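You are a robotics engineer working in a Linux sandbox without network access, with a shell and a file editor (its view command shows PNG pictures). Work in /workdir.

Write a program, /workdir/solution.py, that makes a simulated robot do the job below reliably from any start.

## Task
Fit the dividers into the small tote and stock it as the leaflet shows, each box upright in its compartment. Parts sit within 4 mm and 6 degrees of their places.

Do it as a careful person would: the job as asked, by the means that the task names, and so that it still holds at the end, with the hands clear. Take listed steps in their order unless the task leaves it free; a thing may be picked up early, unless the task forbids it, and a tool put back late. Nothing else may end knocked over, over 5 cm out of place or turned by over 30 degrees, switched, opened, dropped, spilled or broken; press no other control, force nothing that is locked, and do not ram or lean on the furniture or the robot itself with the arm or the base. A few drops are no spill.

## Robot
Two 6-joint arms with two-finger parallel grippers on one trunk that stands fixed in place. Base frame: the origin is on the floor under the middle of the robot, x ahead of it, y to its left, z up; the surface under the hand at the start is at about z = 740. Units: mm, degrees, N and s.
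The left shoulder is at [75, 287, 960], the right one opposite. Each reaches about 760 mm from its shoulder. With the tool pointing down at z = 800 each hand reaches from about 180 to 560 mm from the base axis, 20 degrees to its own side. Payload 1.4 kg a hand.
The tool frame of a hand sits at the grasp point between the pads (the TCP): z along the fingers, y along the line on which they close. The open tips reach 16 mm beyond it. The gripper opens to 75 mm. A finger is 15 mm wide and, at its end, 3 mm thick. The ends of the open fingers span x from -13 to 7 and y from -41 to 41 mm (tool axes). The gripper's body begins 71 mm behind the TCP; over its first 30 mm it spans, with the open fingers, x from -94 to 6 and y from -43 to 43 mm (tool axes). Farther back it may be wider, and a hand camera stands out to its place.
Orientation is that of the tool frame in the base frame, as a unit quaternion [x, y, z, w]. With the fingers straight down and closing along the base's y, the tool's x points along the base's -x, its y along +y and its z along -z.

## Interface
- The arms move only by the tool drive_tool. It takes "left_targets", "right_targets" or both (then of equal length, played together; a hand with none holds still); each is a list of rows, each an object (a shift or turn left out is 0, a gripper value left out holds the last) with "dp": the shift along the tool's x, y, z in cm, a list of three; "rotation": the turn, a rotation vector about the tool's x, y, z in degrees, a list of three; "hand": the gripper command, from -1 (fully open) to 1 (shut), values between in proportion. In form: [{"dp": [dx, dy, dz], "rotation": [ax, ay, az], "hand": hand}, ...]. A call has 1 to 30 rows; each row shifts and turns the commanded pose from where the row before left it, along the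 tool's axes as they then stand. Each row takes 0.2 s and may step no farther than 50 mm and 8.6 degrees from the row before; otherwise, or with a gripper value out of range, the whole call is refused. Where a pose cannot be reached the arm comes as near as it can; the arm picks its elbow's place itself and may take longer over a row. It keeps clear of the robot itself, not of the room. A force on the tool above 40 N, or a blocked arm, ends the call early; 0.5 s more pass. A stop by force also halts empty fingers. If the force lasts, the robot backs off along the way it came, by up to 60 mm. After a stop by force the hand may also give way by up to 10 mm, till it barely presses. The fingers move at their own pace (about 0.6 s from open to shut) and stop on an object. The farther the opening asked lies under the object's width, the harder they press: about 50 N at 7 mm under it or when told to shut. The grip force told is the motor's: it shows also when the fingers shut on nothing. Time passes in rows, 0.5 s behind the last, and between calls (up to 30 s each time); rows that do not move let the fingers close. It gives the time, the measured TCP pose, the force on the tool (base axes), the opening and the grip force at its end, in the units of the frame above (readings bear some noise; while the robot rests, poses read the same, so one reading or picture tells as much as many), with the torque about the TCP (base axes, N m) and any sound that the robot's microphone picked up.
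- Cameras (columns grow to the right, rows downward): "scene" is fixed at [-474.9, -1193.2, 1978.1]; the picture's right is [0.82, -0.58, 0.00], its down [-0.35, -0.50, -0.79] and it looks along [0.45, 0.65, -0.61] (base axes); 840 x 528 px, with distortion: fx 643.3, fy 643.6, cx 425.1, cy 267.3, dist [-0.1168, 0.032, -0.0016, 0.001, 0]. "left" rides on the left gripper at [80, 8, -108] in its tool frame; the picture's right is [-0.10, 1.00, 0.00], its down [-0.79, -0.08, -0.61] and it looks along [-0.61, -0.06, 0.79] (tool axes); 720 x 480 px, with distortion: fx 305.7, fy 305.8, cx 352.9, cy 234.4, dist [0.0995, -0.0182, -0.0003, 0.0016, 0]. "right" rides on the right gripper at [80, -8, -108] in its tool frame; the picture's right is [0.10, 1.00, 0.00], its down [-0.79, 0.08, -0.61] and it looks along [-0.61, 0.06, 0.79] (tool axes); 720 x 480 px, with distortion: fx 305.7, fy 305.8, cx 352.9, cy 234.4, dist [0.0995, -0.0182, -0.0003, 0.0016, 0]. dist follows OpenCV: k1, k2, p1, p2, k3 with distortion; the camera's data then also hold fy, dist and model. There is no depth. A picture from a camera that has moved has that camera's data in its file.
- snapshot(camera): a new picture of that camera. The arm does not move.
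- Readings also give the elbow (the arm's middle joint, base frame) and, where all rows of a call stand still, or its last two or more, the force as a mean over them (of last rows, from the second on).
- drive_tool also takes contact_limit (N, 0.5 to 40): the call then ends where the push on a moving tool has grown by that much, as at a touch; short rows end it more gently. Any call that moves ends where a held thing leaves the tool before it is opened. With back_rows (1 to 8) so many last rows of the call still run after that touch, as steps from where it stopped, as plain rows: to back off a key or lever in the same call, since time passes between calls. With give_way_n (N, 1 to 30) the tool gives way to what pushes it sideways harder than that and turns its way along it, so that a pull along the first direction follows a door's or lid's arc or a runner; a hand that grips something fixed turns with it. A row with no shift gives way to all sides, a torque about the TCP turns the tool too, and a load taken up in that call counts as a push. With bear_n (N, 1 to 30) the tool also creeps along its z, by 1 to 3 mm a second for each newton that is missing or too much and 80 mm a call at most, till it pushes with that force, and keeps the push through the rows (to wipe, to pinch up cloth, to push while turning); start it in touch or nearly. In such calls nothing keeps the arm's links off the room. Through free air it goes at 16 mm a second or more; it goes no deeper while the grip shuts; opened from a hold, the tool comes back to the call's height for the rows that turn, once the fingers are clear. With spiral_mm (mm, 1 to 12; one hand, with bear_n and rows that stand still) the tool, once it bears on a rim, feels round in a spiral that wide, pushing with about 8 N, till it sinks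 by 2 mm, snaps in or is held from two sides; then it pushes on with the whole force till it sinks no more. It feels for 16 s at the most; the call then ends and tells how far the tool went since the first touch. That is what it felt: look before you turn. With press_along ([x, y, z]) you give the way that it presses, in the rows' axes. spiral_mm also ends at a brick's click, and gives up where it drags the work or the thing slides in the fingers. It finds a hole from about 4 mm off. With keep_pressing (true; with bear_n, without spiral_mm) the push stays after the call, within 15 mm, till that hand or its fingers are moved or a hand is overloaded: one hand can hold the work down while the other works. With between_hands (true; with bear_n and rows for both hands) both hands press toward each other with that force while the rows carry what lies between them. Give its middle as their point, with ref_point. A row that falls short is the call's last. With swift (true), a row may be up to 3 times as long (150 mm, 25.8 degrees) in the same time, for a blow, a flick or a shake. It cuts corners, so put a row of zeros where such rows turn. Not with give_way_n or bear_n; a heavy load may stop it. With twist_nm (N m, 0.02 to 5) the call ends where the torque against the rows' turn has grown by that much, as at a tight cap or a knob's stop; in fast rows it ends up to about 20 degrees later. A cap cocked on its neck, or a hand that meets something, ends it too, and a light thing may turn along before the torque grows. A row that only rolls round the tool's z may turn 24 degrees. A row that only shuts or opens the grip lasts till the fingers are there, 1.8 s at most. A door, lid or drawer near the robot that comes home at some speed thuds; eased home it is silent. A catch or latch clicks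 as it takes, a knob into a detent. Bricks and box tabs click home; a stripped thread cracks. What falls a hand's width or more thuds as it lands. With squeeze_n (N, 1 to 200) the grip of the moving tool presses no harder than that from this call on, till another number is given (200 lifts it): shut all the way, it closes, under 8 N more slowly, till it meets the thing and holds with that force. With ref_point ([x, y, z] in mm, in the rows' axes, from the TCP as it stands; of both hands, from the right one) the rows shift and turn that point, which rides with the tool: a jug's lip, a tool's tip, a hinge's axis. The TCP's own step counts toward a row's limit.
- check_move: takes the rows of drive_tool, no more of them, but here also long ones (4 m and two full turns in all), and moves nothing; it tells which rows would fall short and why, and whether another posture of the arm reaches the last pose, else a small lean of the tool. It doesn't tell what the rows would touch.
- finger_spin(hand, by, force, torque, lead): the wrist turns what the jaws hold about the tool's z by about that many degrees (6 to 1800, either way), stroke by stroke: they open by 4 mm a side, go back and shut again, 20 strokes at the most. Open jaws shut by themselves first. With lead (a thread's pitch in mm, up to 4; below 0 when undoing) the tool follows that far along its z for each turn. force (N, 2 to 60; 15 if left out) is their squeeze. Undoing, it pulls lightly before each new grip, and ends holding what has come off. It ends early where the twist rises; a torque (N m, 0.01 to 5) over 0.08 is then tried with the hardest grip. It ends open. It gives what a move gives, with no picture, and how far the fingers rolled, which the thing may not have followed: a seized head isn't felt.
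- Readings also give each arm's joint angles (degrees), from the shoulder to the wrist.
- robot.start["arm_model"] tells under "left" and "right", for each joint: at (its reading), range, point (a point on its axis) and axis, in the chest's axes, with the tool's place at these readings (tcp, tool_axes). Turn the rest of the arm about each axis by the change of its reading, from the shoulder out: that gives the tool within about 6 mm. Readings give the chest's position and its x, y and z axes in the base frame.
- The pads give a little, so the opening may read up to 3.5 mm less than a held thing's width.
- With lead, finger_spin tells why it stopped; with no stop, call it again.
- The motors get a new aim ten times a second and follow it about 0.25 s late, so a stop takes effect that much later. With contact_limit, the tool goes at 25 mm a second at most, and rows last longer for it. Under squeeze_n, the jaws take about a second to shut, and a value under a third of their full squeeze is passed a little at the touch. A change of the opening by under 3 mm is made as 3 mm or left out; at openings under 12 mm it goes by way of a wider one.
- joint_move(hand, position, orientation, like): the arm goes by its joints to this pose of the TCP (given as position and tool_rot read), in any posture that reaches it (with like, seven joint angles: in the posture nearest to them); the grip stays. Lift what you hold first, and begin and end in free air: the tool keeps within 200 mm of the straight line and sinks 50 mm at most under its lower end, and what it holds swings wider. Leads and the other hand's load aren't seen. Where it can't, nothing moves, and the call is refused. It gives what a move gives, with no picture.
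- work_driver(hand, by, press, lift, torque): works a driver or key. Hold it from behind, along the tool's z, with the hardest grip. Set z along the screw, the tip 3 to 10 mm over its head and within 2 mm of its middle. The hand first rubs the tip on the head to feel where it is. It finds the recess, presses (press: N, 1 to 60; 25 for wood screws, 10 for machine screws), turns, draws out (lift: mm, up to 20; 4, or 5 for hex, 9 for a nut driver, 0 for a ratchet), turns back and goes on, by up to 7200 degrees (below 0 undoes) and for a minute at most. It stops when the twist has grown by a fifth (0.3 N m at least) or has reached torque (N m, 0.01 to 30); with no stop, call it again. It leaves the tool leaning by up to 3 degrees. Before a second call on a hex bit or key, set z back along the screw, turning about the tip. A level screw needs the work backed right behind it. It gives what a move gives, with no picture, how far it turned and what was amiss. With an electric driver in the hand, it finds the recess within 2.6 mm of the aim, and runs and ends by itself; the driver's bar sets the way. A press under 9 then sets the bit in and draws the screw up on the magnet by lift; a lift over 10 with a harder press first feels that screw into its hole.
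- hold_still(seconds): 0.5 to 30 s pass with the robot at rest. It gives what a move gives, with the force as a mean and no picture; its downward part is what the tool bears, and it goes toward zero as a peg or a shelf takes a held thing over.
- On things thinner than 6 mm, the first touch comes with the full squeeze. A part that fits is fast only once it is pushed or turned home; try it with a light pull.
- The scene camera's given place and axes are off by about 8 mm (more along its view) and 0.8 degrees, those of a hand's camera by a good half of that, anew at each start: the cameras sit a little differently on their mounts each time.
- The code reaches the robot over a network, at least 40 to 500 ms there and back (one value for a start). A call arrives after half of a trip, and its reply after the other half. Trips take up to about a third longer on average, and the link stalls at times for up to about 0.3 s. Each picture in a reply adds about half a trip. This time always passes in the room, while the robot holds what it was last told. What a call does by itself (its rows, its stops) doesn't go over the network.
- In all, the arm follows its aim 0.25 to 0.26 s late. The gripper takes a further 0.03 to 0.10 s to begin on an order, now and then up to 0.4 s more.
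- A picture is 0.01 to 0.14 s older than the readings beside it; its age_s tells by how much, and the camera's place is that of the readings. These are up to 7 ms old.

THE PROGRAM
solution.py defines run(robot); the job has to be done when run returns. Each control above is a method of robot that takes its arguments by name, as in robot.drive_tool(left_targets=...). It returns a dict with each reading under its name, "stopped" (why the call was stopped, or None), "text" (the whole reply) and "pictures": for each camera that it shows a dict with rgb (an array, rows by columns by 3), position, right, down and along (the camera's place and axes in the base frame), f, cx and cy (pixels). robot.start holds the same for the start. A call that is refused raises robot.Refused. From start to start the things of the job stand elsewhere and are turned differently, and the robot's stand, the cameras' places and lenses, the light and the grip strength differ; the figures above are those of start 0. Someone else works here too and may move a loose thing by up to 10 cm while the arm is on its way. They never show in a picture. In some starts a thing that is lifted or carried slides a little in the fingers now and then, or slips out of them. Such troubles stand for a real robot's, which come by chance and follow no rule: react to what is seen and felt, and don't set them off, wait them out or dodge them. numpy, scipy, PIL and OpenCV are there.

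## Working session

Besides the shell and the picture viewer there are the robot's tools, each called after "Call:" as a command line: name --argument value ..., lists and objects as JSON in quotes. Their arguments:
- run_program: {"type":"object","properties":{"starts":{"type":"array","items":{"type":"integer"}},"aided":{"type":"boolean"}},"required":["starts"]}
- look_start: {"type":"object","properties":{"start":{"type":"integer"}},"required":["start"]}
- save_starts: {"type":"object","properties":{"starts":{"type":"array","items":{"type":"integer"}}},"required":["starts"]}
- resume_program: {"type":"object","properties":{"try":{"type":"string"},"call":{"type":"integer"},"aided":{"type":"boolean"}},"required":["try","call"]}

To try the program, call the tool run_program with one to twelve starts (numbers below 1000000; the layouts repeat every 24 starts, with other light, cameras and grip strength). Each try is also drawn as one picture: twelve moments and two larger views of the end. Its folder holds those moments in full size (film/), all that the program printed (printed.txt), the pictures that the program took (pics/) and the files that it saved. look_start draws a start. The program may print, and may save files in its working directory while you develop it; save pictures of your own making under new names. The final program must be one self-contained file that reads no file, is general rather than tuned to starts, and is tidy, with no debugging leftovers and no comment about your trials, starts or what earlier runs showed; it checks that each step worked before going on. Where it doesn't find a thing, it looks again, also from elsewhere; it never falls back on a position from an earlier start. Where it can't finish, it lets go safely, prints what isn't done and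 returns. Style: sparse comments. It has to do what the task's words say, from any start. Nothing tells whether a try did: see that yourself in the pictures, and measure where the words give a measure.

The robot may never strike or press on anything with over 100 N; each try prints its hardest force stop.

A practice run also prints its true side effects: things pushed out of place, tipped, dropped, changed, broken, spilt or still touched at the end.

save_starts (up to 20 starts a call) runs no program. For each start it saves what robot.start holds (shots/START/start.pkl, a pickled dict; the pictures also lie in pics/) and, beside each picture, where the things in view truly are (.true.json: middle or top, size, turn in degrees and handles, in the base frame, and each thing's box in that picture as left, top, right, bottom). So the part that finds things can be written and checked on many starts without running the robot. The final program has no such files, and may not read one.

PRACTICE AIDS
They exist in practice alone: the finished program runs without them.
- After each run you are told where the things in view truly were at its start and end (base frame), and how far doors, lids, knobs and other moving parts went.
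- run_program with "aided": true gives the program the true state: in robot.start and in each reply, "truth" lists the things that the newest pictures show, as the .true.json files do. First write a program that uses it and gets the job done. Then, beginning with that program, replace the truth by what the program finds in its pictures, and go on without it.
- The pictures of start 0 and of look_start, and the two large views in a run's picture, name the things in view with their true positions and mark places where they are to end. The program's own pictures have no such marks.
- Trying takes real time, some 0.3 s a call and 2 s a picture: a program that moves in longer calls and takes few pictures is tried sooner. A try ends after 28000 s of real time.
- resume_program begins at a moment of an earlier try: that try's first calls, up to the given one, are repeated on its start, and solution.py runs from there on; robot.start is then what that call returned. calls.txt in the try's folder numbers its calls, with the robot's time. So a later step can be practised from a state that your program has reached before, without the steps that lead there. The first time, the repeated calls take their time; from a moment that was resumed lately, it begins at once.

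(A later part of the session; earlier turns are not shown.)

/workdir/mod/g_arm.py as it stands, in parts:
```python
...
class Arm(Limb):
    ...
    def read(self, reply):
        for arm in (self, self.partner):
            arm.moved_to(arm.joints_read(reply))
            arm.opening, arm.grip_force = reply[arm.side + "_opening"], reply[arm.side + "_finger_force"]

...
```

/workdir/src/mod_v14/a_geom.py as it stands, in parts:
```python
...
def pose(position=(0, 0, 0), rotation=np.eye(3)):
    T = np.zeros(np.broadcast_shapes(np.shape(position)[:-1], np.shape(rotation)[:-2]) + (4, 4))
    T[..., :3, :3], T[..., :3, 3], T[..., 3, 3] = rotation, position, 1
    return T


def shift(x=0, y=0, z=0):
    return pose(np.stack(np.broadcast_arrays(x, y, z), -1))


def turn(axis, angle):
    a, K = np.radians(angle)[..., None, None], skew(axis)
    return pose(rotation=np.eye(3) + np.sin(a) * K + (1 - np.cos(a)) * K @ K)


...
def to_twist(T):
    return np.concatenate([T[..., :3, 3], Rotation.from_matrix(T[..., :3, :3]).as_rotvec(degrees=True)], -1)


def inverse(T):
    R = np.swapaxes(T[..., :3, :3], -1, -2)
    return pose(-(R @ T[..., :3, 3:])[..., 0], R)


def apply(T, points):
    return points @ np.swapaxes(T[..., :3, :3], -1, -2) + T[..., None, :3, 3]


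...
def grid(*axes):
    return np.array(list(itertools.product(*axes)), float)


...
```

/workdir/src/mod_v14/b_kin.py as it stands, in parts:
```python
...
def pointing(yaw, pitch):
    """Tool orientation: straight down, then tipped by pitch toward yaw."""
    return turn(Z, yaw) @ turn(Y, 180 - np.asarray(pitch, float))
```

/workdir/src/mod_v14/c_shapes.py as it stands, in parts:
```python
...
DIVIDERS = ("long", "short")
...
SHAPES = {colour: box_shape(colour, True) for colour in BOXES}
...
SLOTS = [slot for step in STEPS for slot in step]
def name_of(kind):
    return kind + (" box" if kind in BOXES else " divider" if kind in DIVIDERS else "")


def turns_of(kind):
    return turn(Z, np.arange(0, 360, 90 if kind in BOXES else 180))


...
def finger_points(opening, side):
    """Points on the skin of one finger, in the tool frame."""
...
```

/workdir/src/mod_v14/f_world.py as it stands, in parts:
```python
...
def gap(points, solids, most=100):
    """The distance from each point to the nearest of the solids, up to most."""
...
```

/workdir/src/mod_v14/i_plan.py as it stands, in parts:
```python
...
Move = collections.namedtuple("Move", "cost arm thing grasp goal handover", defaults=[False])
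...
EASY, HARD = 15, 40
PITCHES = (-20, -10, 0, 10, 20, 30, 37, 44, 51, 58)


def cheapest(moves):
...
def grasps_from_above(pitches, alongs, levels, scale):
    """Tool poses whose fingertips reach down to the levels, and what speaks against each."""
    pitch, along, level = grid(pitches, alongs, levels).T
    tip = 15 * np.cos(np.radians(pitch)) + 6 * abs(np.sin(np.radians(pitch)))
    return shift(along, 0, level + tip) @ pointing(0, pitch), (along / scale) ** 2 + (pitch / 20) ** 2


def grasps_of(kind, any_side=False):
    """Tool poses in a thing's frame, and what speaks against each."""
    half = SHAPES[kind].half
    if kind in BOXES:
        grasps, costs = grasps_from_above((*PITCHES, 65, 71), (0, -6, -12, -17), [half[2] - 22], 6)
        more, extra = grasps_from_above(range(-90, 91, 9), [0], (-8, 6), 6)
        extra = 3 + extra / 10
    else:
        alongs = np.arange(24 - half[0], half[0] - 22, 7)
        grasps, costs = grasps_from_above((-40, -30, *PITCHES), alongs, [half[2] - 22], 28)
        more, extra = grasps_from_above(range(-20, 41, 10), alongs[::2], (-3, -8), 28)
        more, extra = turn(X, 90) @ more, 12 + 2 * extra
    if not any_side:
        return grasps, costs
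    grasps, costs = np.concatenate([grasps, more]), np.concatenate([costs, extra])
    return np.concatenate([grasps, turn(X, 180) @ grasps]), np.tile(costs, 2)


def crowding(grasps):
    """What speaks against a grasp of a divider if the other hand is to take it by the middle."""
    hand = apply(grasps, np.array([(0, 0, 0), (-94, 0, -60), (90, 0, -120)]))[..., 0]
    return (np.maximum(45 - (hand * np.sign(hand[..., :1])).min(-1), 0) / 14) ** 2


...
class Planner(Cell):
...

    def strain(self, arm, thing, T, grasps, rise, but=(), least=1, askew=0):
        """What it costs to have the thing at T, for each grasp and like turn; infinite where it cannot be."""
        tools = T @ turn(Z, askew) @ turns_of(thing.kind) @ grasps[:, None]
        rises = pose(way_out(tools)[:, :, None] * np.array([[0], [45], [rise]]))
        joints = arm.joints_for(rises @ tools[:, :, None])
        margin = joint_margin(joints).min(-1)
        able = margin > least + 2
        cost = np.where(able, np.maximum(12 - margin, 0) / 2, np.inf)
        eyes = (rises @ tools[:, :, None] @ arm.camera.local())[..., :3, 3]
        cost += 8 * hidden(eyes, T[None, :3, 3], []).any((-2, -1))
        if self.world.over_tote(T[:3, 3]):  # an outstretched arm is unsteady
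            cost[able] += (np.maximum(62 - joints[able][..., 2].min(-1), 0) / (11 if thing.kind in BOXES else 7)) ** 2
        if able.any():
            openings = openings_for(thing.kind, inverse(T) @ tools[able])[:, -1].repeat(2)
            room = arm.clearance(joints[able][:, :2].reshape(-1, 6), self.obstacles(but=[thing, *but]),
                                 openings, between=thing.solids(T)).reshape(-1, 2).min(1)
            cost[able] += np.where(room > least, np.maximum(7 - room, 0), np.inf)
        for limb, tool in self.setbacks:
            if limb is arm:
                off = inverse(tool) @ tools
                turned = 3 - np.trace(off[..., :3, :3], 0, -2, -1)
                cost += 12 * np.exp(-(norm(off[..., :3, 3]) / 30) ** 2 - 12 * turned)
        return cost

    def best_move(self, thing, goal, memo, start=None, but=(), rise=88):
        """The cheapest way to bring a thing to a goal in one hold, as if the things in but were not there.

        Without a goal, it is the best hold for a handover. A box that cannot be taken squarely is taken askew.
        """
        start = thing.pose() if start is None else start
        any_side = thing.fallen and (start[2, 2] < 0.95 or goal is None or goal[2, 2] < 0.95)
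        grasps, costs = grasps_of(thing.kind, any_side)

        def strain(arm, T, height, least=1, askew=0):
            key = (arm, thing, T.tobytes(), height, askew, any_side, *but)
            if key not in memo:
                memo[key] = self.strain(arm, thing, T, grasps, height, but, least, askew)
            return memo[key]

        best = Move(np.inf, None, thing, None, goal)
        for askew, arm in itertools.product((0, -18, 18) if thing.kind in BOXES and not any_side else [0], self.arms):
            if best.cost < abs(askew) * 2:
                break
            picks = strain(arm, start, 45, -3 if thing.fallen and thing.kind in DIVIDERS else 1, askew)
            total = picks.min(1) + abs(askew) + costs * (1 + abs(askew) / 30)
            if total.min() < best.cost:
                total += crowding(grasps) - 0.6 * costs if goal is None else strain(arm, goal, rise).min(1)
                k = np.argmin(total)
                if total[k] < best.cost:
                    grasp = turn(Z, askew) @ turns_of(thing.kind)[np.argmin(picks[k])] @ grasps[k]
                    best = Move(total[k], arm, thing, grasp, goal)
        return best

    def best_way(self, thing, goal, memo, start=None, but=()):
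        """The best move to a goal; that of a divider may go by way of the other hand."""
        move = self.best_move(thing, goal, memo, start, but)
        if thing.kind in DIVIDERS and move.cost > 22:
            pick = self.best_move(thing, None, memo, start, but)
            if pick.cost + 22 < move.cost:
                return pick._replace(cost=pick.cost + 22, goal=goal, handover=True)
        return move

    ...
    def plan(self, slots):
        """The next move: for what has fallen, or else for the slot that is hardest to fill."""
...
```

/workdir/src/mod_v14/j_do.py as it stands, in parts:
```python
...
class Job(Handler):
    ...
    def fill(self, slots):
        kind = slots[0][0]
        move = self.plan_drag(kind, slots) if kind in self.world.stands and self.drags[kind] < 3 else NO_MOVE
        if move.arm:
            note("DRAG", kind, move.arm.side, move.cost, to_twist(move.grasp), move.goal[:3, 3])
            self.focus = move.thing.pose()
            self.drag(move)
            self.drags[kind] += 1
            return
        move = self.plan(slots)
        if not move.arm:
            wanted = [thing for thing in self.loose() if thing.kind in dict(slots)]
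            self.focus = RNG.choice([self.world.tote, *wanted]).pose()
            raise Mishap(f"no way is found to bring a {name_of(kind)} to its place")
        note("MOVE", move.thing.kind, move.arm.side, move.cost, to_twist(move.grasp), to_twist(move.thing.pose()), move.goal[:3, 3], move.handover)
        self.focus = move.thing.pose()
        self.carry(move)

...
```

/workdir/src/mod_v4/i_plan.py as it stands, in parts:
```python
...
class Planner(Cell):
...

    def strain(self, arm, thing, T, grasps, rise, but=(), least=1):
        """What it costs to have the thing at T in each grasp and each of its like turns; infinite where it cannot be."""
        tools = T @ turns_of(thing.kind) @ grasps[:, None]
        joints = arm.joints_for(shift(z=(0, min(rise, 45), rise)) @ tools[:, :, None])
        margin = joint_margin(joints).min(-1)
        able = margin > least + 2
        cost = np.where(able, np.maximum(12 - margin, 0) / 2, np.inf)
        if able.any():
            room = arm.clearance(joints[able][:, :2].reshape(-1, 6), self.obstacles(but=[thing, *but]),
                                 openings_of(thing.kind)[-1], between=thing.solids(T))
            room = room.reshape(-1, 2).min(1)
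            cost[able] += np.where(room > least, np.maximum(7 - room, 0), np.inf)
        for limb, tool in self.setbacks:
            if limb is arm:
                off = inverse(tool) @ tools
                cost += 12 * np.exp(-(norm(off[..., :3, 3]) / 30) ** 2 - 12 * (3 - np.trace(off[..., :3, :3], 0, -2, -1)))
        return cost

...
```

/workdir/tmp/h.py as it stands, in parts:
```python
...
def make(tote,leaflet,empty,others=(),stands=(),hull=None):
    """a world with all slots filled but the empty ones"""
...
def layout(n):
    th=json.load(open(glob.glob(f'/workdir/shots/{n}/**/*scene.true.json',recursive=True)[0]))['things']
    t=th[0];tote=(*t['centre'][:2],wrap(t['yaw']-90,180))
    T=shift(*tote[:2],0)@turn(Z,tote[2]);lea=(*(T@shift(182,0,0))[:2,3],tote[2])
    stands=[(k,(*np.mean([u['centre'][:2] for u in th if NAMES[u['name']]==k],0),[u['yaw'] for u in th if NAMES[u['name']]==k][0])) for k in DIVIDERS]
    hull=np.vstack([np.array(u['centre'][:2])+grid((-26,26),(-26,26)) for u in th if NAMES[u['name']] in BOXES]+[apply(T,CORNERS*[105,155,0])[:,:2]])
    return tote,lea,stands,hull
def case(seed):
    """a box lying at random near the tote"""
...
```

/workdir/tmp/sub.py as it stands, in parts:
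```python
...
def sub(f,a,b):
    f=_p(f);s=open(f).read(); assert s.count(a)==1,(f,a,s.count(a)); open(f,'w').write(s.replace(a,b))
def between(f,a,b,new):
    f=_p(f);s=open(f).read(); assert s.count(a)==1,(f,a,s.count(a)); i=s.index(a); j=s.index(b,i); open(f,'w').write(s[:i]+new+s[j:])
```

```bash
cd /workdir && cat mod/h_job* mod/e_model*
```

```text
# ---------------------------------------------------------------- going places and looking

def slab(top):
    """The space over the whole table up to that height."""
    return shift(520, 0, TABLE), np.array([400, 800, top - TABLE])


class Cell:
    def __init__(self, robot):
        self.robot, state = robot, Filter(46)
        self.arms = [Arm(robot, state, side) for side in ("right", "left")]
        self.arms[0].partner, self.arms[1].partner = self.arms[::-1]
        self.world = World(state, self.arms)

    def obstacles(self, but=()):
        solids = self.world.solids(but=[*but, *(arm.held for arm in self.arms)])
        solids += [stand for kind, stand in self.world.stands.items() if kind not in but]
        if not self.world.surveyed:
            solids.append(slab(870))
        if not self.world.of_kind("leaflet"):
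            solids.append((shift(800, 0, TABLE), np.array([200, 380, 280])))
        return solids

    def travel(self, arm, goal):
        """Goes to these joints, if it can above all that someone may have moved unseen."""
        solids, other = self.obstacles(), arm.partner.bulk()
        high = arm.clearance([arm.q, goal], [slab(828)], load=arm.load()).min() > 0
        way = high and arm.route(goal, [*solids, slab(828)], other) or arm.route(goal, solids, other)
        if not way:
            raise Mishap(f"no free way for the {arm.side} arm")
        arm.bias, arm.sees = arm.bias * 0.5, set()
        arm.drive(way, 28 if arm.held else 42)
        if arm.rows_since_sync > 200:
            arm.resync()

    def park(self, arm):
        if abs(arm.aim - PARKED).max() > 1:
            self.travel(arm, PARKED)

    def look(self, arm):
        """Takes a picture, and returns the things that it shows where they are thought to be."""
        shares = self.world.see(arm, self.robot.snapshot(camera=arm.side)["pictures"][arm.side])
        arm.sees = {thing for thing, share in shares.items() if share > 0.6 - 0.05 * thing.held}
        return arm.sees

    def find(self, arm, thing):
        """Looks for a thing where it should be; if it is not seen, again with less trust in it and in the arm."""
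        for slack in (0.3, 0.8, 0):
            if thing in self.look(arm):
                return True
            arm.doubt(slack)
            if thing in self.world.things:
                thing.loosen(thing.leeway(6 * slack, 6 * slack))
        return False

    def in_view(self, thing):
        return any(thing in arm.sees for arm in self.arms)

    def viewpoint(self, arm, targets, worth, ranges, other=None, count=3000):
        """Joints from which the camera has the best view; worth(eyes, visible) rates each candidate."""
        azimuth, slant = RNG.uniform(-180, 180, count), RNG.uniform(5, 60, count)
        aims = targets[RNG.integers(len(targets), size=(count, 3))]
        aims = np.where(RNG.random((count, 1)) < 0.5, aims.mean(1), aims[:, 0])
        cameras = (pose(aims) @ turn(Z, azimuth) @ turn(X, 180 + slant) @ shift(z=-RNG.uniform(*ranges, count))
                   @ turn(Z, RNG.normal(0, 20, count)) @ turn(X, -RNG.uniform(15, 30, count)))
        joints = arm.joints_for(cameras @ inverse(arm.camera.local()))
        reached = joint_margin(joints) > 8
        joints, cameras = joints[reached], cameras[reached]
        other = arm.partner.bulk() if other is None else other
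        eyes = cameras[:, :3, 3]
        covered = arm.lens.cover(arm.outline(arm.camera)[:3], 14, rim=16)
        visible = arm.lens.locate(apply(inverse(cameras), targets), covered)[1]
        visible &= ~hidden(eyes, targets, self.world.solids(but=[limb.held for limb in self.arms]))
        sight = targets - eyes[:, None]
        for *centre, radius in other[other[:, 3] > 4]:
            along = np.clip((sight * (centre - eyes[:, None])).sum(-1) / (sight ** 2).sum(-1), 0, 1)
            visible &= norm(eyes[:, None] + along[..., None] * sight - centre) > radius + 5
        rating = worth(eyes, visible) * (1 - abs(joints - arm.q).max(1) / 900)
        order = np.argsort(-rating)
        for best in (order[k:k + 25] for k in range(0, len(order), 25)):
            roomy = arm.clearance(joints[best], self.obstacles(), load=arm.load(), other=other) > 25
            if roomy.any():
                return joints[best[roomy][0]], rating[best[roomy][0]], visible[best[roomy][0]]
        return arm.q, 0, np.zeros(len(targets), bool)

    def inspect(self, points, arms=None, ranges=(170, 400)):
        """Looks at these points, all in one picture if it can, with the arm that sees them best."""
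        def worth(eyes, visible):
            return visible.mean(1) ** 4 * (1 - norm(eyes - points.mean(0)) / 1200)

        options = [(*self.viewpoint(arm, points, worth, ranges), arm) for arm in arms or self.arms]
        q, _, _, arm = max(options, key=lambda option: option[1])
        self.travel(arm, q)
        return self.look(arm)

    def inspect_tote(self, arm):
        return self.inspect(apply(self.world.tote.pose(), CORNERS[1::2] * [105, 155, 60]), [arm], (220, 400))

    def survey(self):
        """Looks over the table until everything has been seen."""
        spots = grid(range(180, 830, 45), range(-680, 580, 45), [830])
        unseen = np.ones(len(spots))

        def in_range(eyes):
            return norm(spots - eyes[:, None]) < np.minimum(500, 1.7 * (eyes[:, 2:] - 830))

        for turn_number in range(30):
            arm = self.arms[turn_number // 4 % 2]
            if len(self.world.album) >= 10:
                self.world.calibrate()
            searching = self.world.calibrated
            if searching and not self.world.missing():
                break
            self.park(arm.partner)
            leads = [lead for lead in self.world.leads if lead[0] in self.world.missing()]
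            if searching and turn_number % 2 == 0 and leads:
                kind, T = leads[-1 - turn_number // 2 % len(leads)]
                self.inspect(apply(T, 1.15 * SHAPES[kind].top), ranges=(220, 450))
                continue

            def worth(eyes, visible):
                return (visible * in_range(eyes)) @ unseen

            q, _, visible = self.viewpoint(arm, spots, worth, (260, 420))
            self.travel(arm, q)
            self.look(arm)
            unseen[visible & in_range(arm.camera.pose()[None, :3, 3])[0]] *= 0.3
        self.world.close_survey()


# ---------------------------------------------------------------- what is known of the arms and the things

ON_TABLE = np.array([1, 1, 0, 0, 0, 1])
DRIFT = 0.15
PLAY = np.array([0.12, 0.04, 0.04, 0.05, 0.05, 0.05])


class Filter:
    """A Kalman filter over slots of six numbers each."""

    def __init__(self, slots):
        self.x, self.P = np.zeros(6 * slots), np.zeros((6 * slots, 6 * slots))
        self.unused = [slice(6 * k, 6 * k + 6) for k in range(slots)]

    def take(self, sigma):
        slot = self.unused.pop()
        self.reset(slot, sigma)
        return slot

    def copy(self):
        return self.x.copy(), self.P.copy()

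    def restore(self, copy):
        self.x[:], self.P[:] = copy

    def scale(self, slot, factor):
        self.x[slot] *= factor
        self.P[slot] *= factor
        self.P[:, slot] *= factor

    def loosen(self, slot, sigma):
        self.P[slot, slot] += np.diag(np.ones(6) * np.square(sigma))

    def reset(self, slot, sigma, kept=0):
        self.scale(slot, kept)
        self.loosen(slot, np.multiply(sigma, np.sqrt(1 - kept ** 2)))


class Body:
    """A frame of uncertain pose, on the table or riding on a parent."""

    def __init__(self, state, parent, anchor, sigma):
        self.state, self.parent, self.anchor, self.slot = state, parent, anchor, state.take(sigma)

    def local(self):
        return self.anchor @ from_twist(self.state.x[self.slot])

    def pose(self):
        return self.parent.pose() @ self.local() if self.parent else self.local()

    def jacobian(self):
        J = self.parent.jacobian() if self.parent else np.zeros((6, len(self.state.x)))
        J[:, self.slot] += adjoint(self.pose())
        return J

    def attach(self, parent, anchor, sigma):
        self.parent, self.anchor = parent, anchor
        self.state.reset(self.slot, sigma)

    def loosen(self, sigma):
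        self.state.loosen(self.slot, sigma)


class Thing(Body):
    IN_SLOTS = (0.7, 0.5, 1.5, 0.6, 0.4, 0.15)

    def __init__(self, state, kind, parent, anchor, sigma, fallen=False):
        super().__init__(state, parent, anchor, sigma)
        self.kind, self.fallen, self.shape = kind, fallen, (FALLEN if fallen else SHAPES)[kind]
        self.misses, self.top_proof, self.redness = 0, np.inf, 0

    @property
    def name(self):
        return name_of(self.kind)

    @property
    def held(self):
        return isinstance(self.parent, Limb)

    @property
    def rides(self):
        return isinstance(self.parent, Thing)

    @property
    def seated(self):
        return self.kind in DIVIDERS and self.rides

    @property
    def aloft(self):
        return self.corners()[:, 2].min() > TABLE + 70

    def leeway(self, slide, spin, other=0.0):
        """Sigmas for sliding and spinning on the pads or the table, and for all other ways."""
        across = np.arange(3) == (np.argmax(abs(self.anchor[1, :3])) if self.held else 2)
        free = np.concatenate([~across, across]) | (self.fallen and not self.held)
        return np.where(free, np.repeat([slide, spin], 3), other)

    def freedom(self):
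        """How far it may have shifted unseen, the likeliest case first."""
        if self.held:
            return [self.leeway(4, 5, 0.3), self.leeway(10, 20, 1)]
        if self.seated:
            return [self.IN_SLOTS]
        if self.kind == "tote":
            return [self.leeway(5, 3), self.leeway(45, 10)]
        if self.kind in DIVIDERS and not self.fallen:
            return [(20, 5, 0, 0, 0, 4), self.leeway(13, 8)]
        return [self.leeway(5, 4), self.leeway(13, 8)][:1 if self.parent else 2]

    def corners(self):
        return apply(self.pose(), self.shape.half * CORNERS)

    def solids(self, T=None):
        T = self.pose() if T is None else T
        return [(T @ local, half) for local, half in self.shape.solids]


def ball_row(link, a, b, radius):
    count = 1 + int(np.ceil(norm(np.subtract(b, a)) / radius))
    return [(link, *p, radius) for p in np.linspace(a, b, count)]


class Limb:
    """An arm's true pose as a function of its joint readings, and its camera."""

    def __init__(self, state, side, start):
        self.state, self.side, self.sign = state, side, 1 if side == "right" else -1
        self.offsets, self.drift, self.flex = (state.take(s) for s in ((1.5, 2, 2, 3, 3, 3), DRIFT, 0.3))
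        self.stand = Body(state, None, shift(60, -300 * self.sign, 960), (6, 6, 5, 0.8, 1.2, 1.2))
        self.q = self.joints_read(start)
        self.opening = start[side + "_opening"]
        picture = start["pictures"][side]
        self.lens = Lens(picture)
        self.camera = Body(state, self, inverse(forward(self.sign, self.q)) @ self.camera_read(picture),
                           (6, 6, 8, 0.7, 0.7, 0.7))
        self.fingers, self.finger_fits = Thing(state, "fingers", self, np.eye(4), (0.4, 0.3, 0.4, 0.2, 0.2, 0.2)), 0
        self.table_tints = []
        self.held, self.view, self.lettering = None, None, None
        lens_y = -8 * self.sign
        rows = ball_row(1, (0, 0, 0), (0, 0, 264), 48) + ball_row(2, (-30, 0, 30), (-60, 0, 245), 44)
        rows += ball_row(3, (0, 0, 20), (0, 0, 74), 36) + ball_row(3, (-70, 0, 74), (0, 0, 74), 36)
        rows += ball_row(6, (-44, 0, -160), (-44, 0, -100), 32)
        for x in (-80, -55, -30, -6):
            rows += ball_row(6, (x, -34, -79), (x, 34, -79), 17)
        rows += ball_row(6, (0, lens_y, -122), (66, lens_y, -122), 8) + [(6, 88, lens_y, -121, 21)]
        self.links, self.balls = np.array(rows)[:, 0].astype(int), np.array(rows)[:, 1:]

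    def joints_read(self, reply):
        """The joint readings, refined by the finer reading of the tool's pose."""
        q = np.delete(reply[self.side + "_joint angles"], 2)
        tool = pose(reply[self.side + "_position"], Rotation.from_quat(reply[self.side + "_tool_rot"]).as_matrix())
        T = forward(self.sign, q)
        J = adjoint(inverse(T)) @ joint_twists(self.sign, link_frames(self.sign, q))
        weights = np.repeat([0.1, 0.06], 3) ** -2.0
        return q + np.linalg.solve(J.T * weights @ J + np.eye(6) / 0.05 ** 2,
                                   J.T * weights @ to_twist(inverse(T) @ tool))

    @staticmethod
    def camera_read(picture):
        axes = np.column_stack([picture["right"], picture["down"], picture["along"]])
        return pose(picture["position"], Rotation.from_matrix(axes).as_matrix())

    def moved_to(self, q):
        change = abs(q - self.q)
        kept = np.exp(-norm(change) / 40)
        self.state.scale(self.drift, kept)
        self.state.loosen(self.drift, np.hypot(DRIFT * np.sqrt(1 - kept ** 2), PLAY * np.minimum(change / 0.3, 1)))
        self.q = q

    def doubt(self, degrees):
        self.state.loosen(self.drift, degrees)
        self.state.loosen(self.offsets, degrees / 2)

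    def errors(self, q):
        x = self.state.x
        return x[self.offsets] + x[self.drift] + x[self.flex] * gravity_torques(self.sign, q)

    def footing(self):
        return self.stand.pose() @ inverse(self.stand.anchor)

    def frames(self, q):
        """The true frames of the links and, last, of the tool."""
        return with_tool(self.footing() @ link_frames(self.sign, q + self.errors(q)))

    def pose(self, q=None):
        return self.frames(self.q if q is None else q)[..., 6, :, :]

    def jacobian(self):
        J = self.stand.jacobian()
        J[:, self.offsets] = J[:, self.drift] = joint_twists(self.sign, self.frames(self.q)[:6])
        J[:, self.flex] = J[:, self.offsets] * gravity_torques(self.sign, self.q)
        return J

    def joints_for(self, T):
        """The readings at which the tool truly has this pose; NaN out of reach."""
        true = solve_joints(self.sign, inverse(self.footing()) @ T)
        return true - self.errors(true - self.state.x[self.offsets])

    def ball_centres(self, frames):
        return apply(frames[..., self.links, :, :], self.balls[:, None, :3])[..., 0, :]

    def outline(self, camera):
        """Convex point sets that make up the arm, for masking it in a picture of that camera."""
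        frames = inverse(camera.pose()) @ self.frames(self.q)
        parts = [apply(frames[6], finger_points(self.opening, side)) for side in (-1, 1)]
        parts.append(apply(frames[6], grid(np.linspace(-94, 10, 4), np.linspace(-48, 48, 5), (-64, -90))))
        shell = grid(*[(-1, 0, 1)] * 3)
        shell /= np.maximum(norm(shell), 1)[:, None]
        return parts + [centre + radius * shell
                        for link, centre, radius in zip(self.links, self.ball_centres(frames), self.balls[:, 3])
                        if camera is not self.camera or link < 3]
```

```bash
cd /workdir && grep -n "def " mod/f_world.py && sed -n "$(grep -n 'def take_up' mod/f_world.py | cut -d: -f1),+62p" mod/f_world.py; cat tmp/sub.py; head -40 tmp/obs.py
```

```text
7:def moved_edges(T, edges):
11:def thinned(rows, count):
15:def gap(points, solids, most=100):
31:    def __init__(self, state, arms):
39:    def tote(self):
42:    def of_kind(self, kind):
45:    def in_stand(self, kind):
48:    def missing(self):
51:    def solids(self, but=()):
54:    def over_tote(self, points):
58:    def on_ground(self, points, margin):
61:    def close_survey(self):
67:    def forget(self, thing):
72:    def lose(self, thing):
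82:    def overlap(thing, other):
94:    def covered(self, arm):
97:    def develop(self, arm, picture):
111:    def in_sight(self, arm, view, things):
126:    def relative(arm, thing):
131:    def tinted(self, arm, view, thing, skin, tint=None):
138:    def agreement(self, arm, view, *things):
152:    def align(self, arm, view, sights):
159:        def blur(thing):
175:            def score(v, tolerance):
190:    def track(self, arm, view, things, least=0.5, search=True):
219:    def uncertainty(self, arm):
224:    def locate(self, arm, view):
244:    def review(self, arm, view, thing):
266:    def plain(self, arm, view, thing, rigour=1.0):
286:    def absent(self, arm, view, thing):
295:    def tell_top(self, arm, view, thing):
308:    def tell_shade(self, arm, view, box):
319:    def in_plain_sight(self, arm, box, local, spots):
326:    def copy_lettering(self, arm, box, local):
332:    def match_lettering(self, arm):
341:        def moves(v):
344:        def likeness(v):
348:        def score(v, _):
365:    def extent(lens, camera, things):
369:    def scatter(self, arm, view, mask, turns, points, levels):
383:    def guess_standing(self, arm, view, kind, taken):
393:        def poses(v):
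396:        def score(v, tolerance):
406:    def promise(self, view, tint):
417:    def guess_fallen(self, arm, view, kind):
433:        def poses(v):
437:        def support(shot, T, tolerance):
443:        def score(v, tolerance):
456:    def seen_before(self, thing):
468:    def may_stand(self, kind, T):
474:    def convincing(self, arm, view, thing):
488:    def adopt(self, thing, rivals):
501:    def discover(self, arm, view, shares):
526:    def seek(self, arm, view, kind, shares):
545:    def see(self, arm, picture):
552:    def interpret(self, arm, picture):
590:    def leaf_through(self, order):
603:    def calibrate(self):
626:    def jostle(self):
633:    def take_up(self, arm, thing, seen):
650:    def set_free(self, arm, T):
    def take_up(self, arm, thing, seen):
        """Notes a thing, last seen so in the tool's frame, as gripped. The pads centre it and square it up,
        unless they have caught a box by its corners."""
        seen = max(seen @ turns_of(thing.kind), key=lambda T: T[1, 1])
        arm.lettering = self.copy_lettering(arm, thing, seen) if thing.kind in BOXES else None
        normal = max([*seen[:3, :3].T, *-seen[:3, :3].T], key=lambda axis: axis[1])
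        squaring = Rotation.align_vectors(Y, normal)[0].as_rotvec(degrees=True)
        askew = max(45 - np.degrees(np.arccos(min(arm.opening / 73.5, 1))), 0) * (thing.kind in BOXES)
        seen = from_twist([0, 0, 0, *unit(squaring) * max(norm(squaring) - askew, 0)]) @ seen
        thing.attach(arm, pose(seen[:3, 3] * [1, 0, 1], seen[:3, :3]), askew / 3)
        thing.loosen(thing.leeway(1.2, 1, 0.55))
        self.dropped.pop(thing.kind, None)
        for limb in self.arms:
            limb.held = thing if limb is arm else None
        if thing.kind in BOXES and not askew:
            thing.shape = thing.shape.squeezed(arm.opening)

    def set_free(self, arm, T):
        """Notes the load as let go at T. A divider that close to its place is guided by its slots."""
        thing, arm.held = arm.held, None
        thing.fallen = bool(T[2, 2] < 0.9)
        thing.shape = (FALLEN if thing.fallen else SHAPES)[thing.kind]
        if not self.over_tote(T[:3, 3]):
            thing.attach(None, T, 0)
            thing.loosen(thing.leeway(1.5, 1.5))
            return
        local = inverse(self.tote.pose()) @ T
        if thing.kind in BOXES:
            thing.attach(self.tote, local, (1.5, 1.5, 0.3, 0.2, 0.2, 1.5))
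        else:
            homes = [nearest_turn(kind, local, home) for kind, home in SLOTS
                     if kind == thing.kind and norm((home - local)[:3, 3]) < 5]
            thing.attach(self.tote, [*homes, local][0], thing.IN_SLOTS)


def _p(f): return f if '/' in f else '/workdir/mod/'+f+('' if f.endswith('.py') else '.py')
def sub(f,a,b):
    f=_p(f);s=open(f).read(); assert s.count(a)==1,(f,a,s.count(a)); open(f,'w').write(s.replace(a,b))
def between(f,a,b,new):
    f=_p(f);s=open(f).read(); assert s.count(a)==1,(f,a,s.count(a)); i=s.index(a); j=s.index(b,i); open(f,'w').write(s[:i]+new+s[j:])
"""Passive observer: feeds a recorded run to the present perception code."""
import sys,os,pickle,re,time,types,glob,warnings
os.environ['OMP_NUM_THREADS']='1';os.environ['OPENBLAS_NUM_THREADS']='1'
warnings.simplefilter('ignore')
exec(''.join(open(f).read() for f in sorted(glob.glob(os.environ.get('MOD','/workdir/mod')+'/[a-y]_*.py'))))
exec(open('/workdir/tmp/lib.py').read().split('\n',2)[2])
cv2.setNumThreads(1)
def note(*a): pass
def heading(T): return np.degrees(np.arctan2(T[..., 1, 0], T[..., 0, 0]))
class Fake:
    def __init__(s,start): s.start=start
def observe(run,upto=9999,seed=0,keep=0):
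    global RNG
    RNG=np.random.default_rng(seed)
    d=pickle.load(open(f'/workdir/runs/{run}/log.pkl','rb'));log=open(f'/workdir/runs/{run}/log.txt').read()
    m=re.search(r'\[ *(\d+)\] (MOVE|DRAG)',log);sv=int(m[1]) if m else 9999
    job=Job(Fake(d['start']));w=job.world;A={a.side:a for a in job.arms};n=0
    def see(arm,pic,truth):
        nonlocal n
        n+=1;w.notes=[];t=time.time();sh=w.see(arm,pic)
        if n==10: w.calibrate()
        if n==sv: w.close_survey()
        return types.SimpleNamespace(n=n,job=job,w=w,arm=arm,sh=sh,truth=truth or [],pic=pic,dt=time.time()-t,sv=sv)
    cf=f'/workdir/tmp/cache/{run}_{keep}.pkl';i0=0
    if keep and os.path.exists(cf):
        job,i0=pickle.load(open(cf,'rb'));w=job.world;A={a.side:a for a in job.arms};n=keep;w.__dict__.setdefault('dropped',{})
    else:
        for a in job.arms: yield see(a,d['start']['pictures'][a.side],d['start'].get('truth'))
    for i,(name,k,r) in enumerate(d['calls']):
        if i<i0: continue
        if keep and n==keep and not os.path.exists(cf): pickle.dump((job,i),open(cf,'wb'))
        if n>=upto: return
        if name=='snapshot': yield see(A[k['camera']],r['pictures'][k['camera']],r.get('truth'));continue
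        if 'left_joint angles' not in r: continue
        arm=A[k.get('hand') or ('left' if 'left_targets' in k else 'right')];rows=k.get(arm.side+'_targets',[{}]);hand=rows[0].get('hand')
        T0,q0=arm.pose(),arm.q
        if hand is not None and hand<0.99 and arm.held:
            t=arm.held;T=t.pose()
            if t.kind in BOXES and T[2,2]>.9: T=shift(*T[:2,3],TABLE+t.shape.half[2]+4*w.over_tote(T[:3,3]).item())@turn(Z,heading(T))
            elif not w.over_tote(T[:3,3]): T=shift(*T[:2,3],776)@turn(Z,heading(T))
```

```bash
cd /workdir && cat > tmp/k5.py <<'E'
exec(open('/workdir/tmp/h.py').read())
def fam(kind):
    half=SHAPES[kind].half
    rows=grid(range(-90,91,9),(0,-12),(-8,6,20))
    pitch,along,level=rows.T
    tip=15*np.cos(np.radians(pitch))+6*abs(np.sin(np.radians(pitch)))
    g=shift(along*np.sign(pitch),0,level+tip)@pointing(0,pitch)
    return np.concatenate([g,turn(X,180)@g]),np.vstack([rows,rows])
def study(job,box,name):
    T=box.pose();g0,_=grasps_of(box.kind,True);g1,rows=fam(box.kind)
    print(name,box.kind,T[:2,3].round(),'axis',round(np.degrees(np.arctan2(T[1,2],T[0,2]))))
    for arm in job.arms:
        out=[]
        for gname,g in (('old',g0),('rich',g1)):
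            for lean,yaw in ((0,0),(18,0),(-18,0),(30,0),(-30,0),(0,18),(0,-18),(0,30),(0,-30)):
                TT=pose(T[:3,3])@turn(Z,yaw)@pose(rotation=T[:3,:3])@turn(Z,lean)
                tools=TT@turns_of(box.kind)@g[:,None]
                gg=(inverse(T)@tools).reshape(-1,4,4)
                gg=gg[abs((T@gg)[:,2,1])<0.6]
                a=job.strain(arm,box,T,gg,45)[:,0]
                if np.isfinite(a).any(): out.append(f'{gname} l{lean} y{yaw}: {np.isfinite(a).sum()} ({a.min():.0f})')
        print('  ',arm.side,'; '.join(out),flush=True)
for seed in (32,41,42,59):
    job,box,slot,g=case(seed);study(job,box,f'seed {seed} gap {g:.0f} tote frame {(inverse(job.world.tote.pose())@box.pose())[:2,3].round()}')
tote,lea,stands,hull=layout(8)
for yaw in (10,27,45):
    job=make((577,43,12),(757,38,12),[12],[('orange',shift(618,-154,766)@turn(Z,yaw)@turn(Y,90),True)],stands,hull)
    study(job,job.world.things[-1],f'224 yaw {yaw}')
E
time python tmp/k5.py
```

```text
seed 32 gap 5 tote frame [ -76. -188.] green [ 539. -154.] axis -165
   right rich l0 y18: 5 (3); rich l0 y30: 9 (0)
   left 
seed 41 gap 39 tote frame [ 105. -238.] orange [ 584. -222.] axis 95
   right old l-18 y0: 10 (0); old l-30 y0: 5 (1); old l0 y-18: 38 (0); old l0 y30: 1 (4); old l0 y-30: 32 (0); rich l-18 y0: 42 (0); rich l-30 y0: 38 (4); rich l0 y18: 1 (6); rich l0 y-18: 62 (0); rich l0 y30: 7 (3); rich l0 y-30: 51 (0)
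   left 
seed 42 gap 8 tote frame [  55. -201.] blue [ 549. -204.] axis -18
   right rich l0 y0: 1 (7); rich l18 y0: 11 (1); rich l30 y0: 20 (4); rich l0 y30: 11 (1); rich l0 y-30: 1 (4)
   left 
seed 59 gap 2 tote frame [  69. -207.] purple [ 616. -281.] axis -44
   right rich l18 y0: 5 (0); rich l30 y0: 12 (4)
   left 
224 yaw 10 orange [ 618. -154.] axis 10
   right old l0 y18: 1 (5); old l0 y30: 3 (0); rich l0 y0: 1 (9); rich l18 y0: 12 (1); rich l30 y0: 13 (3); rich l0 y18: 13 (0); rich l0 y30: 17 (0)
   left 
224 yaw 27 orange [ 618. -154.] axis 27
   right old l0 y0: 5 (0); old l0 y18: 4 (0); old l0 y30: 5 (0); rich l0 y0: 22 (0); rich l18 y0: 11 (0); rich l30 y0: 9 (3); rich l0 y18: 18 (0); rich l0 y30: 19 (0)
   left 
224 yaw 45 orange [ 618. -154.] axis 45
   right old l0 y0: 5 (0); old l0 y18: 5 (0); old l0 y30: 26 (0); rich l0 y0: 20 (0); rich l18 y0: 7 (0); rich l-18 y0: 4 (0); rich l30 y0: 4 (3); rich l0 y18: 18 (0); rich l0 y-18: 11 (0); rich l0 y30: 30 (0)
   left 
real	0m30.734s
user	0m29.263s
sys	0m1.144s
```

```bash
cd /workdir && cat mod/z_debug.py; ls src tmp | head -150; ls runs | awk -F_ '{print $1}' | uniq -c | tail -40
```

```text
# ---------------------------------------------------------------- development only
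import time as _time, pickle as _pickle, traceback as _tb, os as _os
np.set_printoptions(precision=2, suppress=True, linewidth=220)
_NAMES = {'small tote': 'tote', 'long divider': 'long', 'short divider': 'short', 'candle bulb box': 'blue', 'gauze box': 'pink', 'loose tea box': 'red', 'hand cream box': 'orange', 'ear plug box': 'purple', 'small battery box': 'green'}
_D = dict(n=0, t0=_time.time(), calls=[], job=None, truth=None, sim=0)


def note(*a):
    with open('log.txt', 'a') as f:
        print(f"[{_D['n']:3d}]", *[round(float(x), 2) if isinstance(x, (float, np.floating)) else x for x in a], file=f)


def _overlay(world, arm, view, ag):
    im = np.clip(view.rgb, 0, 255).astype(np.uint8)
    cs, _ = cv2.findContours(view.covered.astype(np.uint8), cv2.RETR_LIST, cv2.CHAIN_APPROX_NONE); cv2.drawContours(im, cs, -1, (255, 0, 255), 1)
    for t, e in world.in_sight(arm, view, world.things).items():
        T = inverse(arm.camera.pose()) @ t.pose(); uv = view.lens.pixels(apply(T, e[:, 0])); o = view.edge_offsets(T, e, 2)[0]
        for p, k in zip(uv, o): cv2.circle(im, tuple((p * 16).round().astype(int)), 12, (0, 255, 0) if abs(k) < .9 else (255, 0, 0), -1, cv2.LINE_AA, 4)
        cv2.putText(im, f"{t.kind[:3]}{ag.get(t, -1):.2f}", tuple(uv.mean(0).astype(int)), 0, .4, (255, 255, 0))
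    return im


_see = World.see


def _see_logged(self, arm, picture):
    self.notes = []
    t = _time.time()
    ag = _see(self, arm, picture)
    _D['n'] += 1
    note('  see', arm.side[0], round(_time.time() - t, 1), ' '.join(f'{k.kind[:3]}{"*" if k.parent in self.arms else ""}{v:.2f}' for k, v in ag.items()))
    for k in self.notes:
        if k[-1] is not False and k[-1] is not np.False_ and k[0] != 'shade' or k[0] == 'review': note('       ', *k)
    if _os.path.exists('log.txt'):
        cv2.imwrite(f"v{_D['n']:03d}.jpg", _overlay(self, arm, arm.view, ag)[..., ::-1], [1, 88])
    return ag


World.see = _see_logged


def _body(x):
    return _pickle.dumps(x, 3)[2:-1]


class _Recorder:
    def __init__(self, robot):
        self.robot, self.start, self.Refused = robot, robot.start, robot.Refused

    def __getattr__(self, name):
        def call(**k):
            try: r = getattr(self.robot, name)(**k)
            except self.Refused as e:
                note('REFUSED', name, e); raise
            _D['calls'].append(name)
            _D['file'].write(_body((name, k, r)) + b'a')
            _D['sim'] = r.get('time', _D['sim'])
            if r.get('stopped'): note('STOPPED', r['stopped'])
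            snd = [l for l in r.get('text', '').split('\n') if 'sound' in l.lower() or 'hear' in l.lower()]
            if snd: note('SOUND', snd)
            return r
        return call


_run = run
_init = Job.__init__


def _init2(self, robot):
    _D['job'] = self
    _init(self, robot)


Job.__init__ = _init2


def _report():
    if not _D["job"].world.of_kind("tote"): return
    job = _D['job']
    for t in job.world.things:
        if t.parent is job.world.tote: note('FINAL', t.kind, to_twist(t.local()))
    note('FINAL tote', to_twist(job.world.tote.pose()))


def run(robot):
    cv2.setNumThreads(1)
    _D['file'] = open('log.pkl', 'wb')
    _D['file'].write(b'\x80\x03}' + _body('start') + _body(robot.start) + b's' + _body('calls') + b']')
    try:
        _run(_Recorder(robot))
        _report()
    except Exception:
        note(_tb.format_exc())
        print(_tb.format_exc()[-500:])
    finally:
        print('pictures', _D['n'], 'calls', len(_D['calls']), 'sim', _D['sim'], 'real', round(_time.time() - _D['t0']))
        _D['file'].write(b's.')
        _D['file'].close()
        import resource
        note('MEMORY', resource.getrusage(0).ru_maxrss // 1024, 'cpu', round(_time.process_time()))
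src:
exp2.py
exp_base.py
final_v14.py
j_do_old.py
kin.py
mod_v1
mod_v10
mod_v11
mod_v12
mod_v13
mod_v13b
mod_v14
mod_v2
mod_v3
mod_v4
mod_v5
mod_v5b
mod_v6
mod_v7
mod_v8
mod_v9

tmp:
A
B
L_013_start22.pkl
a.png
a.py
a.txt
aim.py
an.py
an2.py
an3.py
b.png
ba.py
c.png
c2.py
c3.py
cache
calls.py
clean.py
col.py
col2.py
e.py
e1.py
e2.pkl
e2.py
e3.py
e4.py
ed.py
ev.sh
far.py
far2.py
fin.py
fin2.py
fin3.py
fing.pkl
fing.py
fing2.pkl
fing2.py
fing3.py
fit_006_start12.pkl
fit_006_start5.pkl
fit_006_start7.pkl
fr.py
geo.py
geo2.py
geo3.py
h.py
h1.py
hand0.py
hd.py
hd1.py
hd2.py
hd3.py
hd4.py
hd5.py
held
id1.py
id2.py
id3.py
ins.py
k1.py
k2.py
k3.py
k4.py
k4a.txt
k4b.txt
k5.py
kin0.py
leaf.py
leaf2.py
lf_006_start12.png
lf_006_start5.png
lf_006_start7.png
lg.sh
lib.py
lib9.py
m.jpg
m.png
m0.png
m1.png
m2.png
m3.png
mm.py
mod_hd
mont.py
moved.py
o.png
o1
o1.py
o1.txt
o161.png
o177.png
o188.png
o2
o2.py
o2.txt
o208.png
o222.png
o223.png
o224.png
o225.png
o266.png
o291.png
o3.py
o342.png
o360.png
o383.png
o_a.txt
o_b.txt
ob2.py
ob3.py
ob3_new_019_start104.npy
ob3_new_019_start115.npy
ob3_old_019_start104.npy
ob3_old_019_start115.npy
ob4.py
ob4_019_start108.npy
ob_016_start19.txt
ob_016_start2.txt
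ob_016_start4.txt
ob_016_start9.txt
obs.py
ov.py
ov0.py
p1.npy
p1.py
p2.py
      1 018
      4 019
      2 020
      6 021
      8 022
      8 023
      8 024
      8 025
      8 026
      8 027
      8 028
      8 029
      8 030
      8 031
      8 032
```

```bash
cd /workdir && cp -r mod src/mod_v15a && python - <<'E'
exec(open('tmp/sub.py').read())
sub('i_plan','''        more, extra = grasps_from_above(range(-90, 91, 9), [0], (-8, 6), 6)
        extra = 3 + extra / 10
''','''        more, extra = grasps_from_above(range(-90, 91, 9), (-14, 0, 14), (-8, 6, 18), 6)
        shallow = more[:, 0, 3] * more[:, 0, 2] < 1e-6
        more, extra = more[shallow], 3 + extra[shallow] / 10 + abs(more[shallow, 2, 3]) / 30
''')
sub('i_plan','''def crowding(grasps):''','''def skewed(kind, grasps, roll, yaw):
    """The grasps turned about a box's length and across it, and what speaks against each."""
    if not (roll or yaw):
        return grasps, 0
    pivots = shift(z=(grasps @ shift(x=-8))[:, 2, 3])
    grasps = turn(Z, roll) @ pivots @ turn(X, yaw) @ inverse(pivots) @ grasps
    fingers = apply(grasps, np.vstack([finger_points(75, side) for side in (-1, 1)]))
    return grasps, np.where(gap(fingers, SHAPES[kind].solids).min(1) > 3 * bool(yaw) - 9 * (not yaw), abs(roll + yaw), np.inf)


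def crowding(grasps):''')
E
python - <<'E'
exec(open('/workdir/tmp/h.py').read())
import inspect
for any_side in (False,True):
  g,c=grasps_of('orange',any_side)
  for roll,yaw in ((18,0),(0,18),(0,-18),(0,28)):
    pivots = shift(z=(g @ shift(x=-8))[:, 2, 3])
    gg = turn(Z, roll) @ pivots @ turn(X, yaw) @ inverse(pivots) @ g
    f=apply(gg, np.vstack([finger_points(75, side) for side in (-1, 1)]))
    d=gap(f, SHAPES['orange'].solids).min(1)
    print(any_side,roll,yaw,len(g),np.percentile(d,[0,10,25,50,75,100]).round(1),(d>3).sum())
E
sed -n 1,30p mod/f_world.py
```

```text
False 18 0 48 [4.7 4.7 4.8 4.9 5.  5.4] 48
False 0 18 48 [3.1 3.1 3.3 3.6 4.5 5.4] 48
False 0 -18 48 [3.1 3.1 3.3 3.6 4.5 5.4] 48
False 0 28 48 [-2.8 -2.8 -2.6 -2.1 -0.8  0.7] 0
True 18 0 354 [4.7 4.7 4.7 4.8 5.  5.4] 354
True 0 18 354 [0.  2.  3.1 3.6 5.  6.9] 292
True 0 -18 354 [0.  2.  3.1 3.6 5.  6.9] 292
True 0 28 354 [-4.7 -2.8 -2.5 -1.6  0.1  2.9] 0
# ---------------------------------------------------------------- seeing

COUNTS = {"tote": 1, "leaflet": 1, "long": 2, "short": 3,
          "blue": 2, "pink": 1, "red": 2, "orange": 2, "purple": 2, "green": 2}


def moved_edges(T, edges):
    return np.concatenate([apply(T, edges[:, :1]), edges[:, 1:] @ T[:3, :3].T], 1)


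def thinned(rows, count):
    return rows[np.linspace(0, len(rows) - 1, min(count, len(rows))).astype(int)]


def gap(points, solids, most=100):
    """The distance from each point to the nearest of the solids, up to most."""
    flat = points.reshape(-1, 3)
    nearest, low, high = np.full(len(flat), float(most)), flat.min(0), flat.max(0)
    for T, half in solids:
        middle, extent = T[:3, 3], abs(T[:3, :3]) @ half + most
        if (low < middle + extent).all() and (high > middle - extent).all():
            near = np.flatnonzero(flat[:, 2] < middle[2] + extent[2])
            beyond = abs((flat[near] - middle) @ T[:3, :3]) - half
            nearest[near] = np.minimum(nearest[near], norm(np.maximum(beyond, 0)) + np.minimum(beyond.max(-1), 0))
    return nearest.reshape(points.shape[:-1])


class Scene:
    """The things on the table, as far as they are known."""
```

```bash
cd /workdir && python - <<'E'
exec(open('tmp/sub.py').read())
between('i_plan','def skewed(','def crowding(','''def skewed(grasps, roll, yaw):
    """The grasps of a box, turned about its length and across it as far as the open fingers allow."""
    pivots = shift(z=(grasps @ shift(x=-8))[:, 2, 3])
    return turn(Z, 18 * roll) @ pivots @ turn(X, 17 * yaw) @ inverse(pivots) @ grasps


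''')
sub('i_plan','''    def strain(self, arm, thing, T, grasps, rise, but=(), least=1, askew=0):
        """What it costs to have the thing at T, for each grasp and like turn; infinite where it cannot be."""
        tools = T @ turn(Z, askew) @ turns_of(thing.kind) @ grasps[:, None]
''','''    def strain(self, arm, thing, T, grasps, rise, but=(), least=1):
        """What it costs to have the thing at T, for each grasp and like turn; infinite where it cannot be."""
        tools = T @ turns_of(thing.kind) @ grasps[:, None]
''')
between('i_plan','        start = thing.pose() if start is None else start\n','    def best_way(','''        skews = SKEWS[:1 if thing.kind in DIVIDERS or start is not None else 5 if thing.fallen else 3]
        start = thing.pose() if start is None else start
        any_side = thing.fallen and (start[2, 2] < 0.95 or goal is None or goal[2, 2] < 0.95)
        grasps, costs = grasps_of(thing.kind, any_side)

        def strain(arm, T, height, least=1, skew=SKEWS[0]):
            key = (arm, thing, T.tobytes(), height, skew, any_side, *but)
            if key not in memo:
                memo[key] = self.strain(arm, thing, T, skewed(grasps, *skew), height, but, least)
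            return memo[key]

        best = Move(np.inf, None, thing, None, goal)
        for skew, arm in itertools.product(skews, self.arms):
            if best.cost < 36 * any(skew):
                break
            picks = strain(arm, start, 45, -3 if thing.fallen and thing.kind in DIVIDERS else 1, skew)
            total = picks.min(1) + costs + (18 + 0.6 * costs) * any(skew)
            if total.min() < best.cost:
                total += crowding(grasps) - 0.6 * costs if goal is None else strain(arm, goal, rise).min(1)
                k = np.argmin(total)
                if total[k] < best.cost:
                    grasp = turns_of(thing.kind)[np.argmin(picks[k])] @ skewed(grasps, *skew)[k]
                    best = Move(total[k], arm, thing, grasp, goal)
        return best

''')
sub('i_plan','''PITCHES = (-20, -10, 0, 10, 20, 30, 37, 44, 51, 58)
''','''PITCHES = (-20, -10, 0, 10, 20, 30, 37, 44, 51, 58)
SKEWS = ((0, 0), (-1, 0), (1, 0), (0, -1), (0, 1))
''')
sub('j_do','''f"no way is found to bring a {name_of(kind)} to its place"''','''f"no way is found to bring the next {name_of(kind)} to its place"''')
E
grep -n "askew" mod/*.py; cat > tmp/k6.py <<'E'
exec(open('/workdir/tmp/h.py').read())
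def show(job,box,slot,name):
    t=time.time();m=job.plan([slot])
    print(name,'cost',round(m.cost,1),m.arm and (m.arm.side,to_twist(box.pose()@m.grasp).round(),'goal',m.goal[:3,3].round(),'upright',m.goal[2,2].round()),'t',round(time.time()-t),flush=True)
for seed in (32,41,42,59):
    job,box,slot,g=case(seed);show(job,box,slot,seed)
tote,lea,stands,hull=layout(8)
for yaw in (10,27,45,190,207):
    job=make((577,43,12),(757,38,12),[12],[('orange',shift(618,-154,766)@turn(Z,yaw)@turn(Y,90),True)],stands,hull)
    show(job,job.world.things[-1],SLOTS[12],f'224 yaw {yaw}')
E
time python tmp/k6.py
```

```text
mod/f_world.py:640:        askew = max(45 - np.degrees(np.arccos(min(arm.opening / 73.5, 1))), 0) * (thing.kind in BOXES)
mod/f_world.py:641:        seen = from_twist([0, 0, 0, *unit(squaring) * max(norm(squaring) - askew, 0)]) @ seen
mod/f_world.py:642:        thing.attach(arm, pose(seen[:3, 3] * [1, 0, 1], seen[:3, :3]), askew / 3)
mod/f_world.py:647:        if thing.kind in BOXES and not askew:
mod/i_plan.py:105:        Without a goal, it is the best hold for a handover. A box that cannot be taken squarely is taken askew.
mod/j_do.py:351:        """Sets right what stands askew in a slot; False if there is nothing to do or it has been tried enough."""
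32 cost 47.1 ('right', array([ 508., -164.,  766.,  -37.,  131.,   15.]), 'goal', array([ 320., -170.,  782.]), 'upright', np.float64(1.0)) t 2
41 cost 38.1 ('right', array([ 580., -228.,  779., -100., -121.,  -53.]), 'goal', array([ 290., -170.,  766.]), 'upright', np.float64(0.0)) t 13
42 cost 24.7 ('right', array([ 549., -204.,  780.,   27.,  169.,   -2.]), 'goal', array([ 320., -230.,  766.]), 'upright', np.float64(0.0)) t 9
59 cost 39.0 ('right', array([ 612., -284.,  779.,   63.,  151.,   19.]), 'goal', array([ 350., -230.,  766.]), 'upright', np.float64(0.0)) t 12
224 yaw 10 cost 28.2 ('right', array([ 590., -159.,  780.,  -14.,  161.,    2.]), 'goal', array([ 335., -215.,  766.]), 'upright', np.float64(0.0)) t 10
224 yaw 27 cost 17.5 ('right', array([ 599., -163.,  766.,  -32.,  132.,   13.]), 'goal', array([ 365., -185.,  766.]), 'upright', np.float64(0.0)) t 11
224 yaw 45 cost 16.7 ('right', array([ 613., -159.,  766.,  -52.,  126.,   22.]), 'goal', array([ 350., -245.,  766.]), 'upright', np.float64(0.0)) t 10
224 yaw 190 cost 40.7 ('right', array([ 612., -159.,  779.,   -3.,  135.,   26.]), 'goal', array([ 320., -155.,  784.]), 'upright', np.float64(1.0)) t 2
224 yaw 207 cost 19.5 ('right', array([ 611., -157.,  780.,  -30.,  123.,   15.]), 'goal', array([ 320., -155.,  784.]), 'upright', np.float64(1.0)) t 2
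real	1m11.040s
user	1m6.126s
sys	0m2.733s
```

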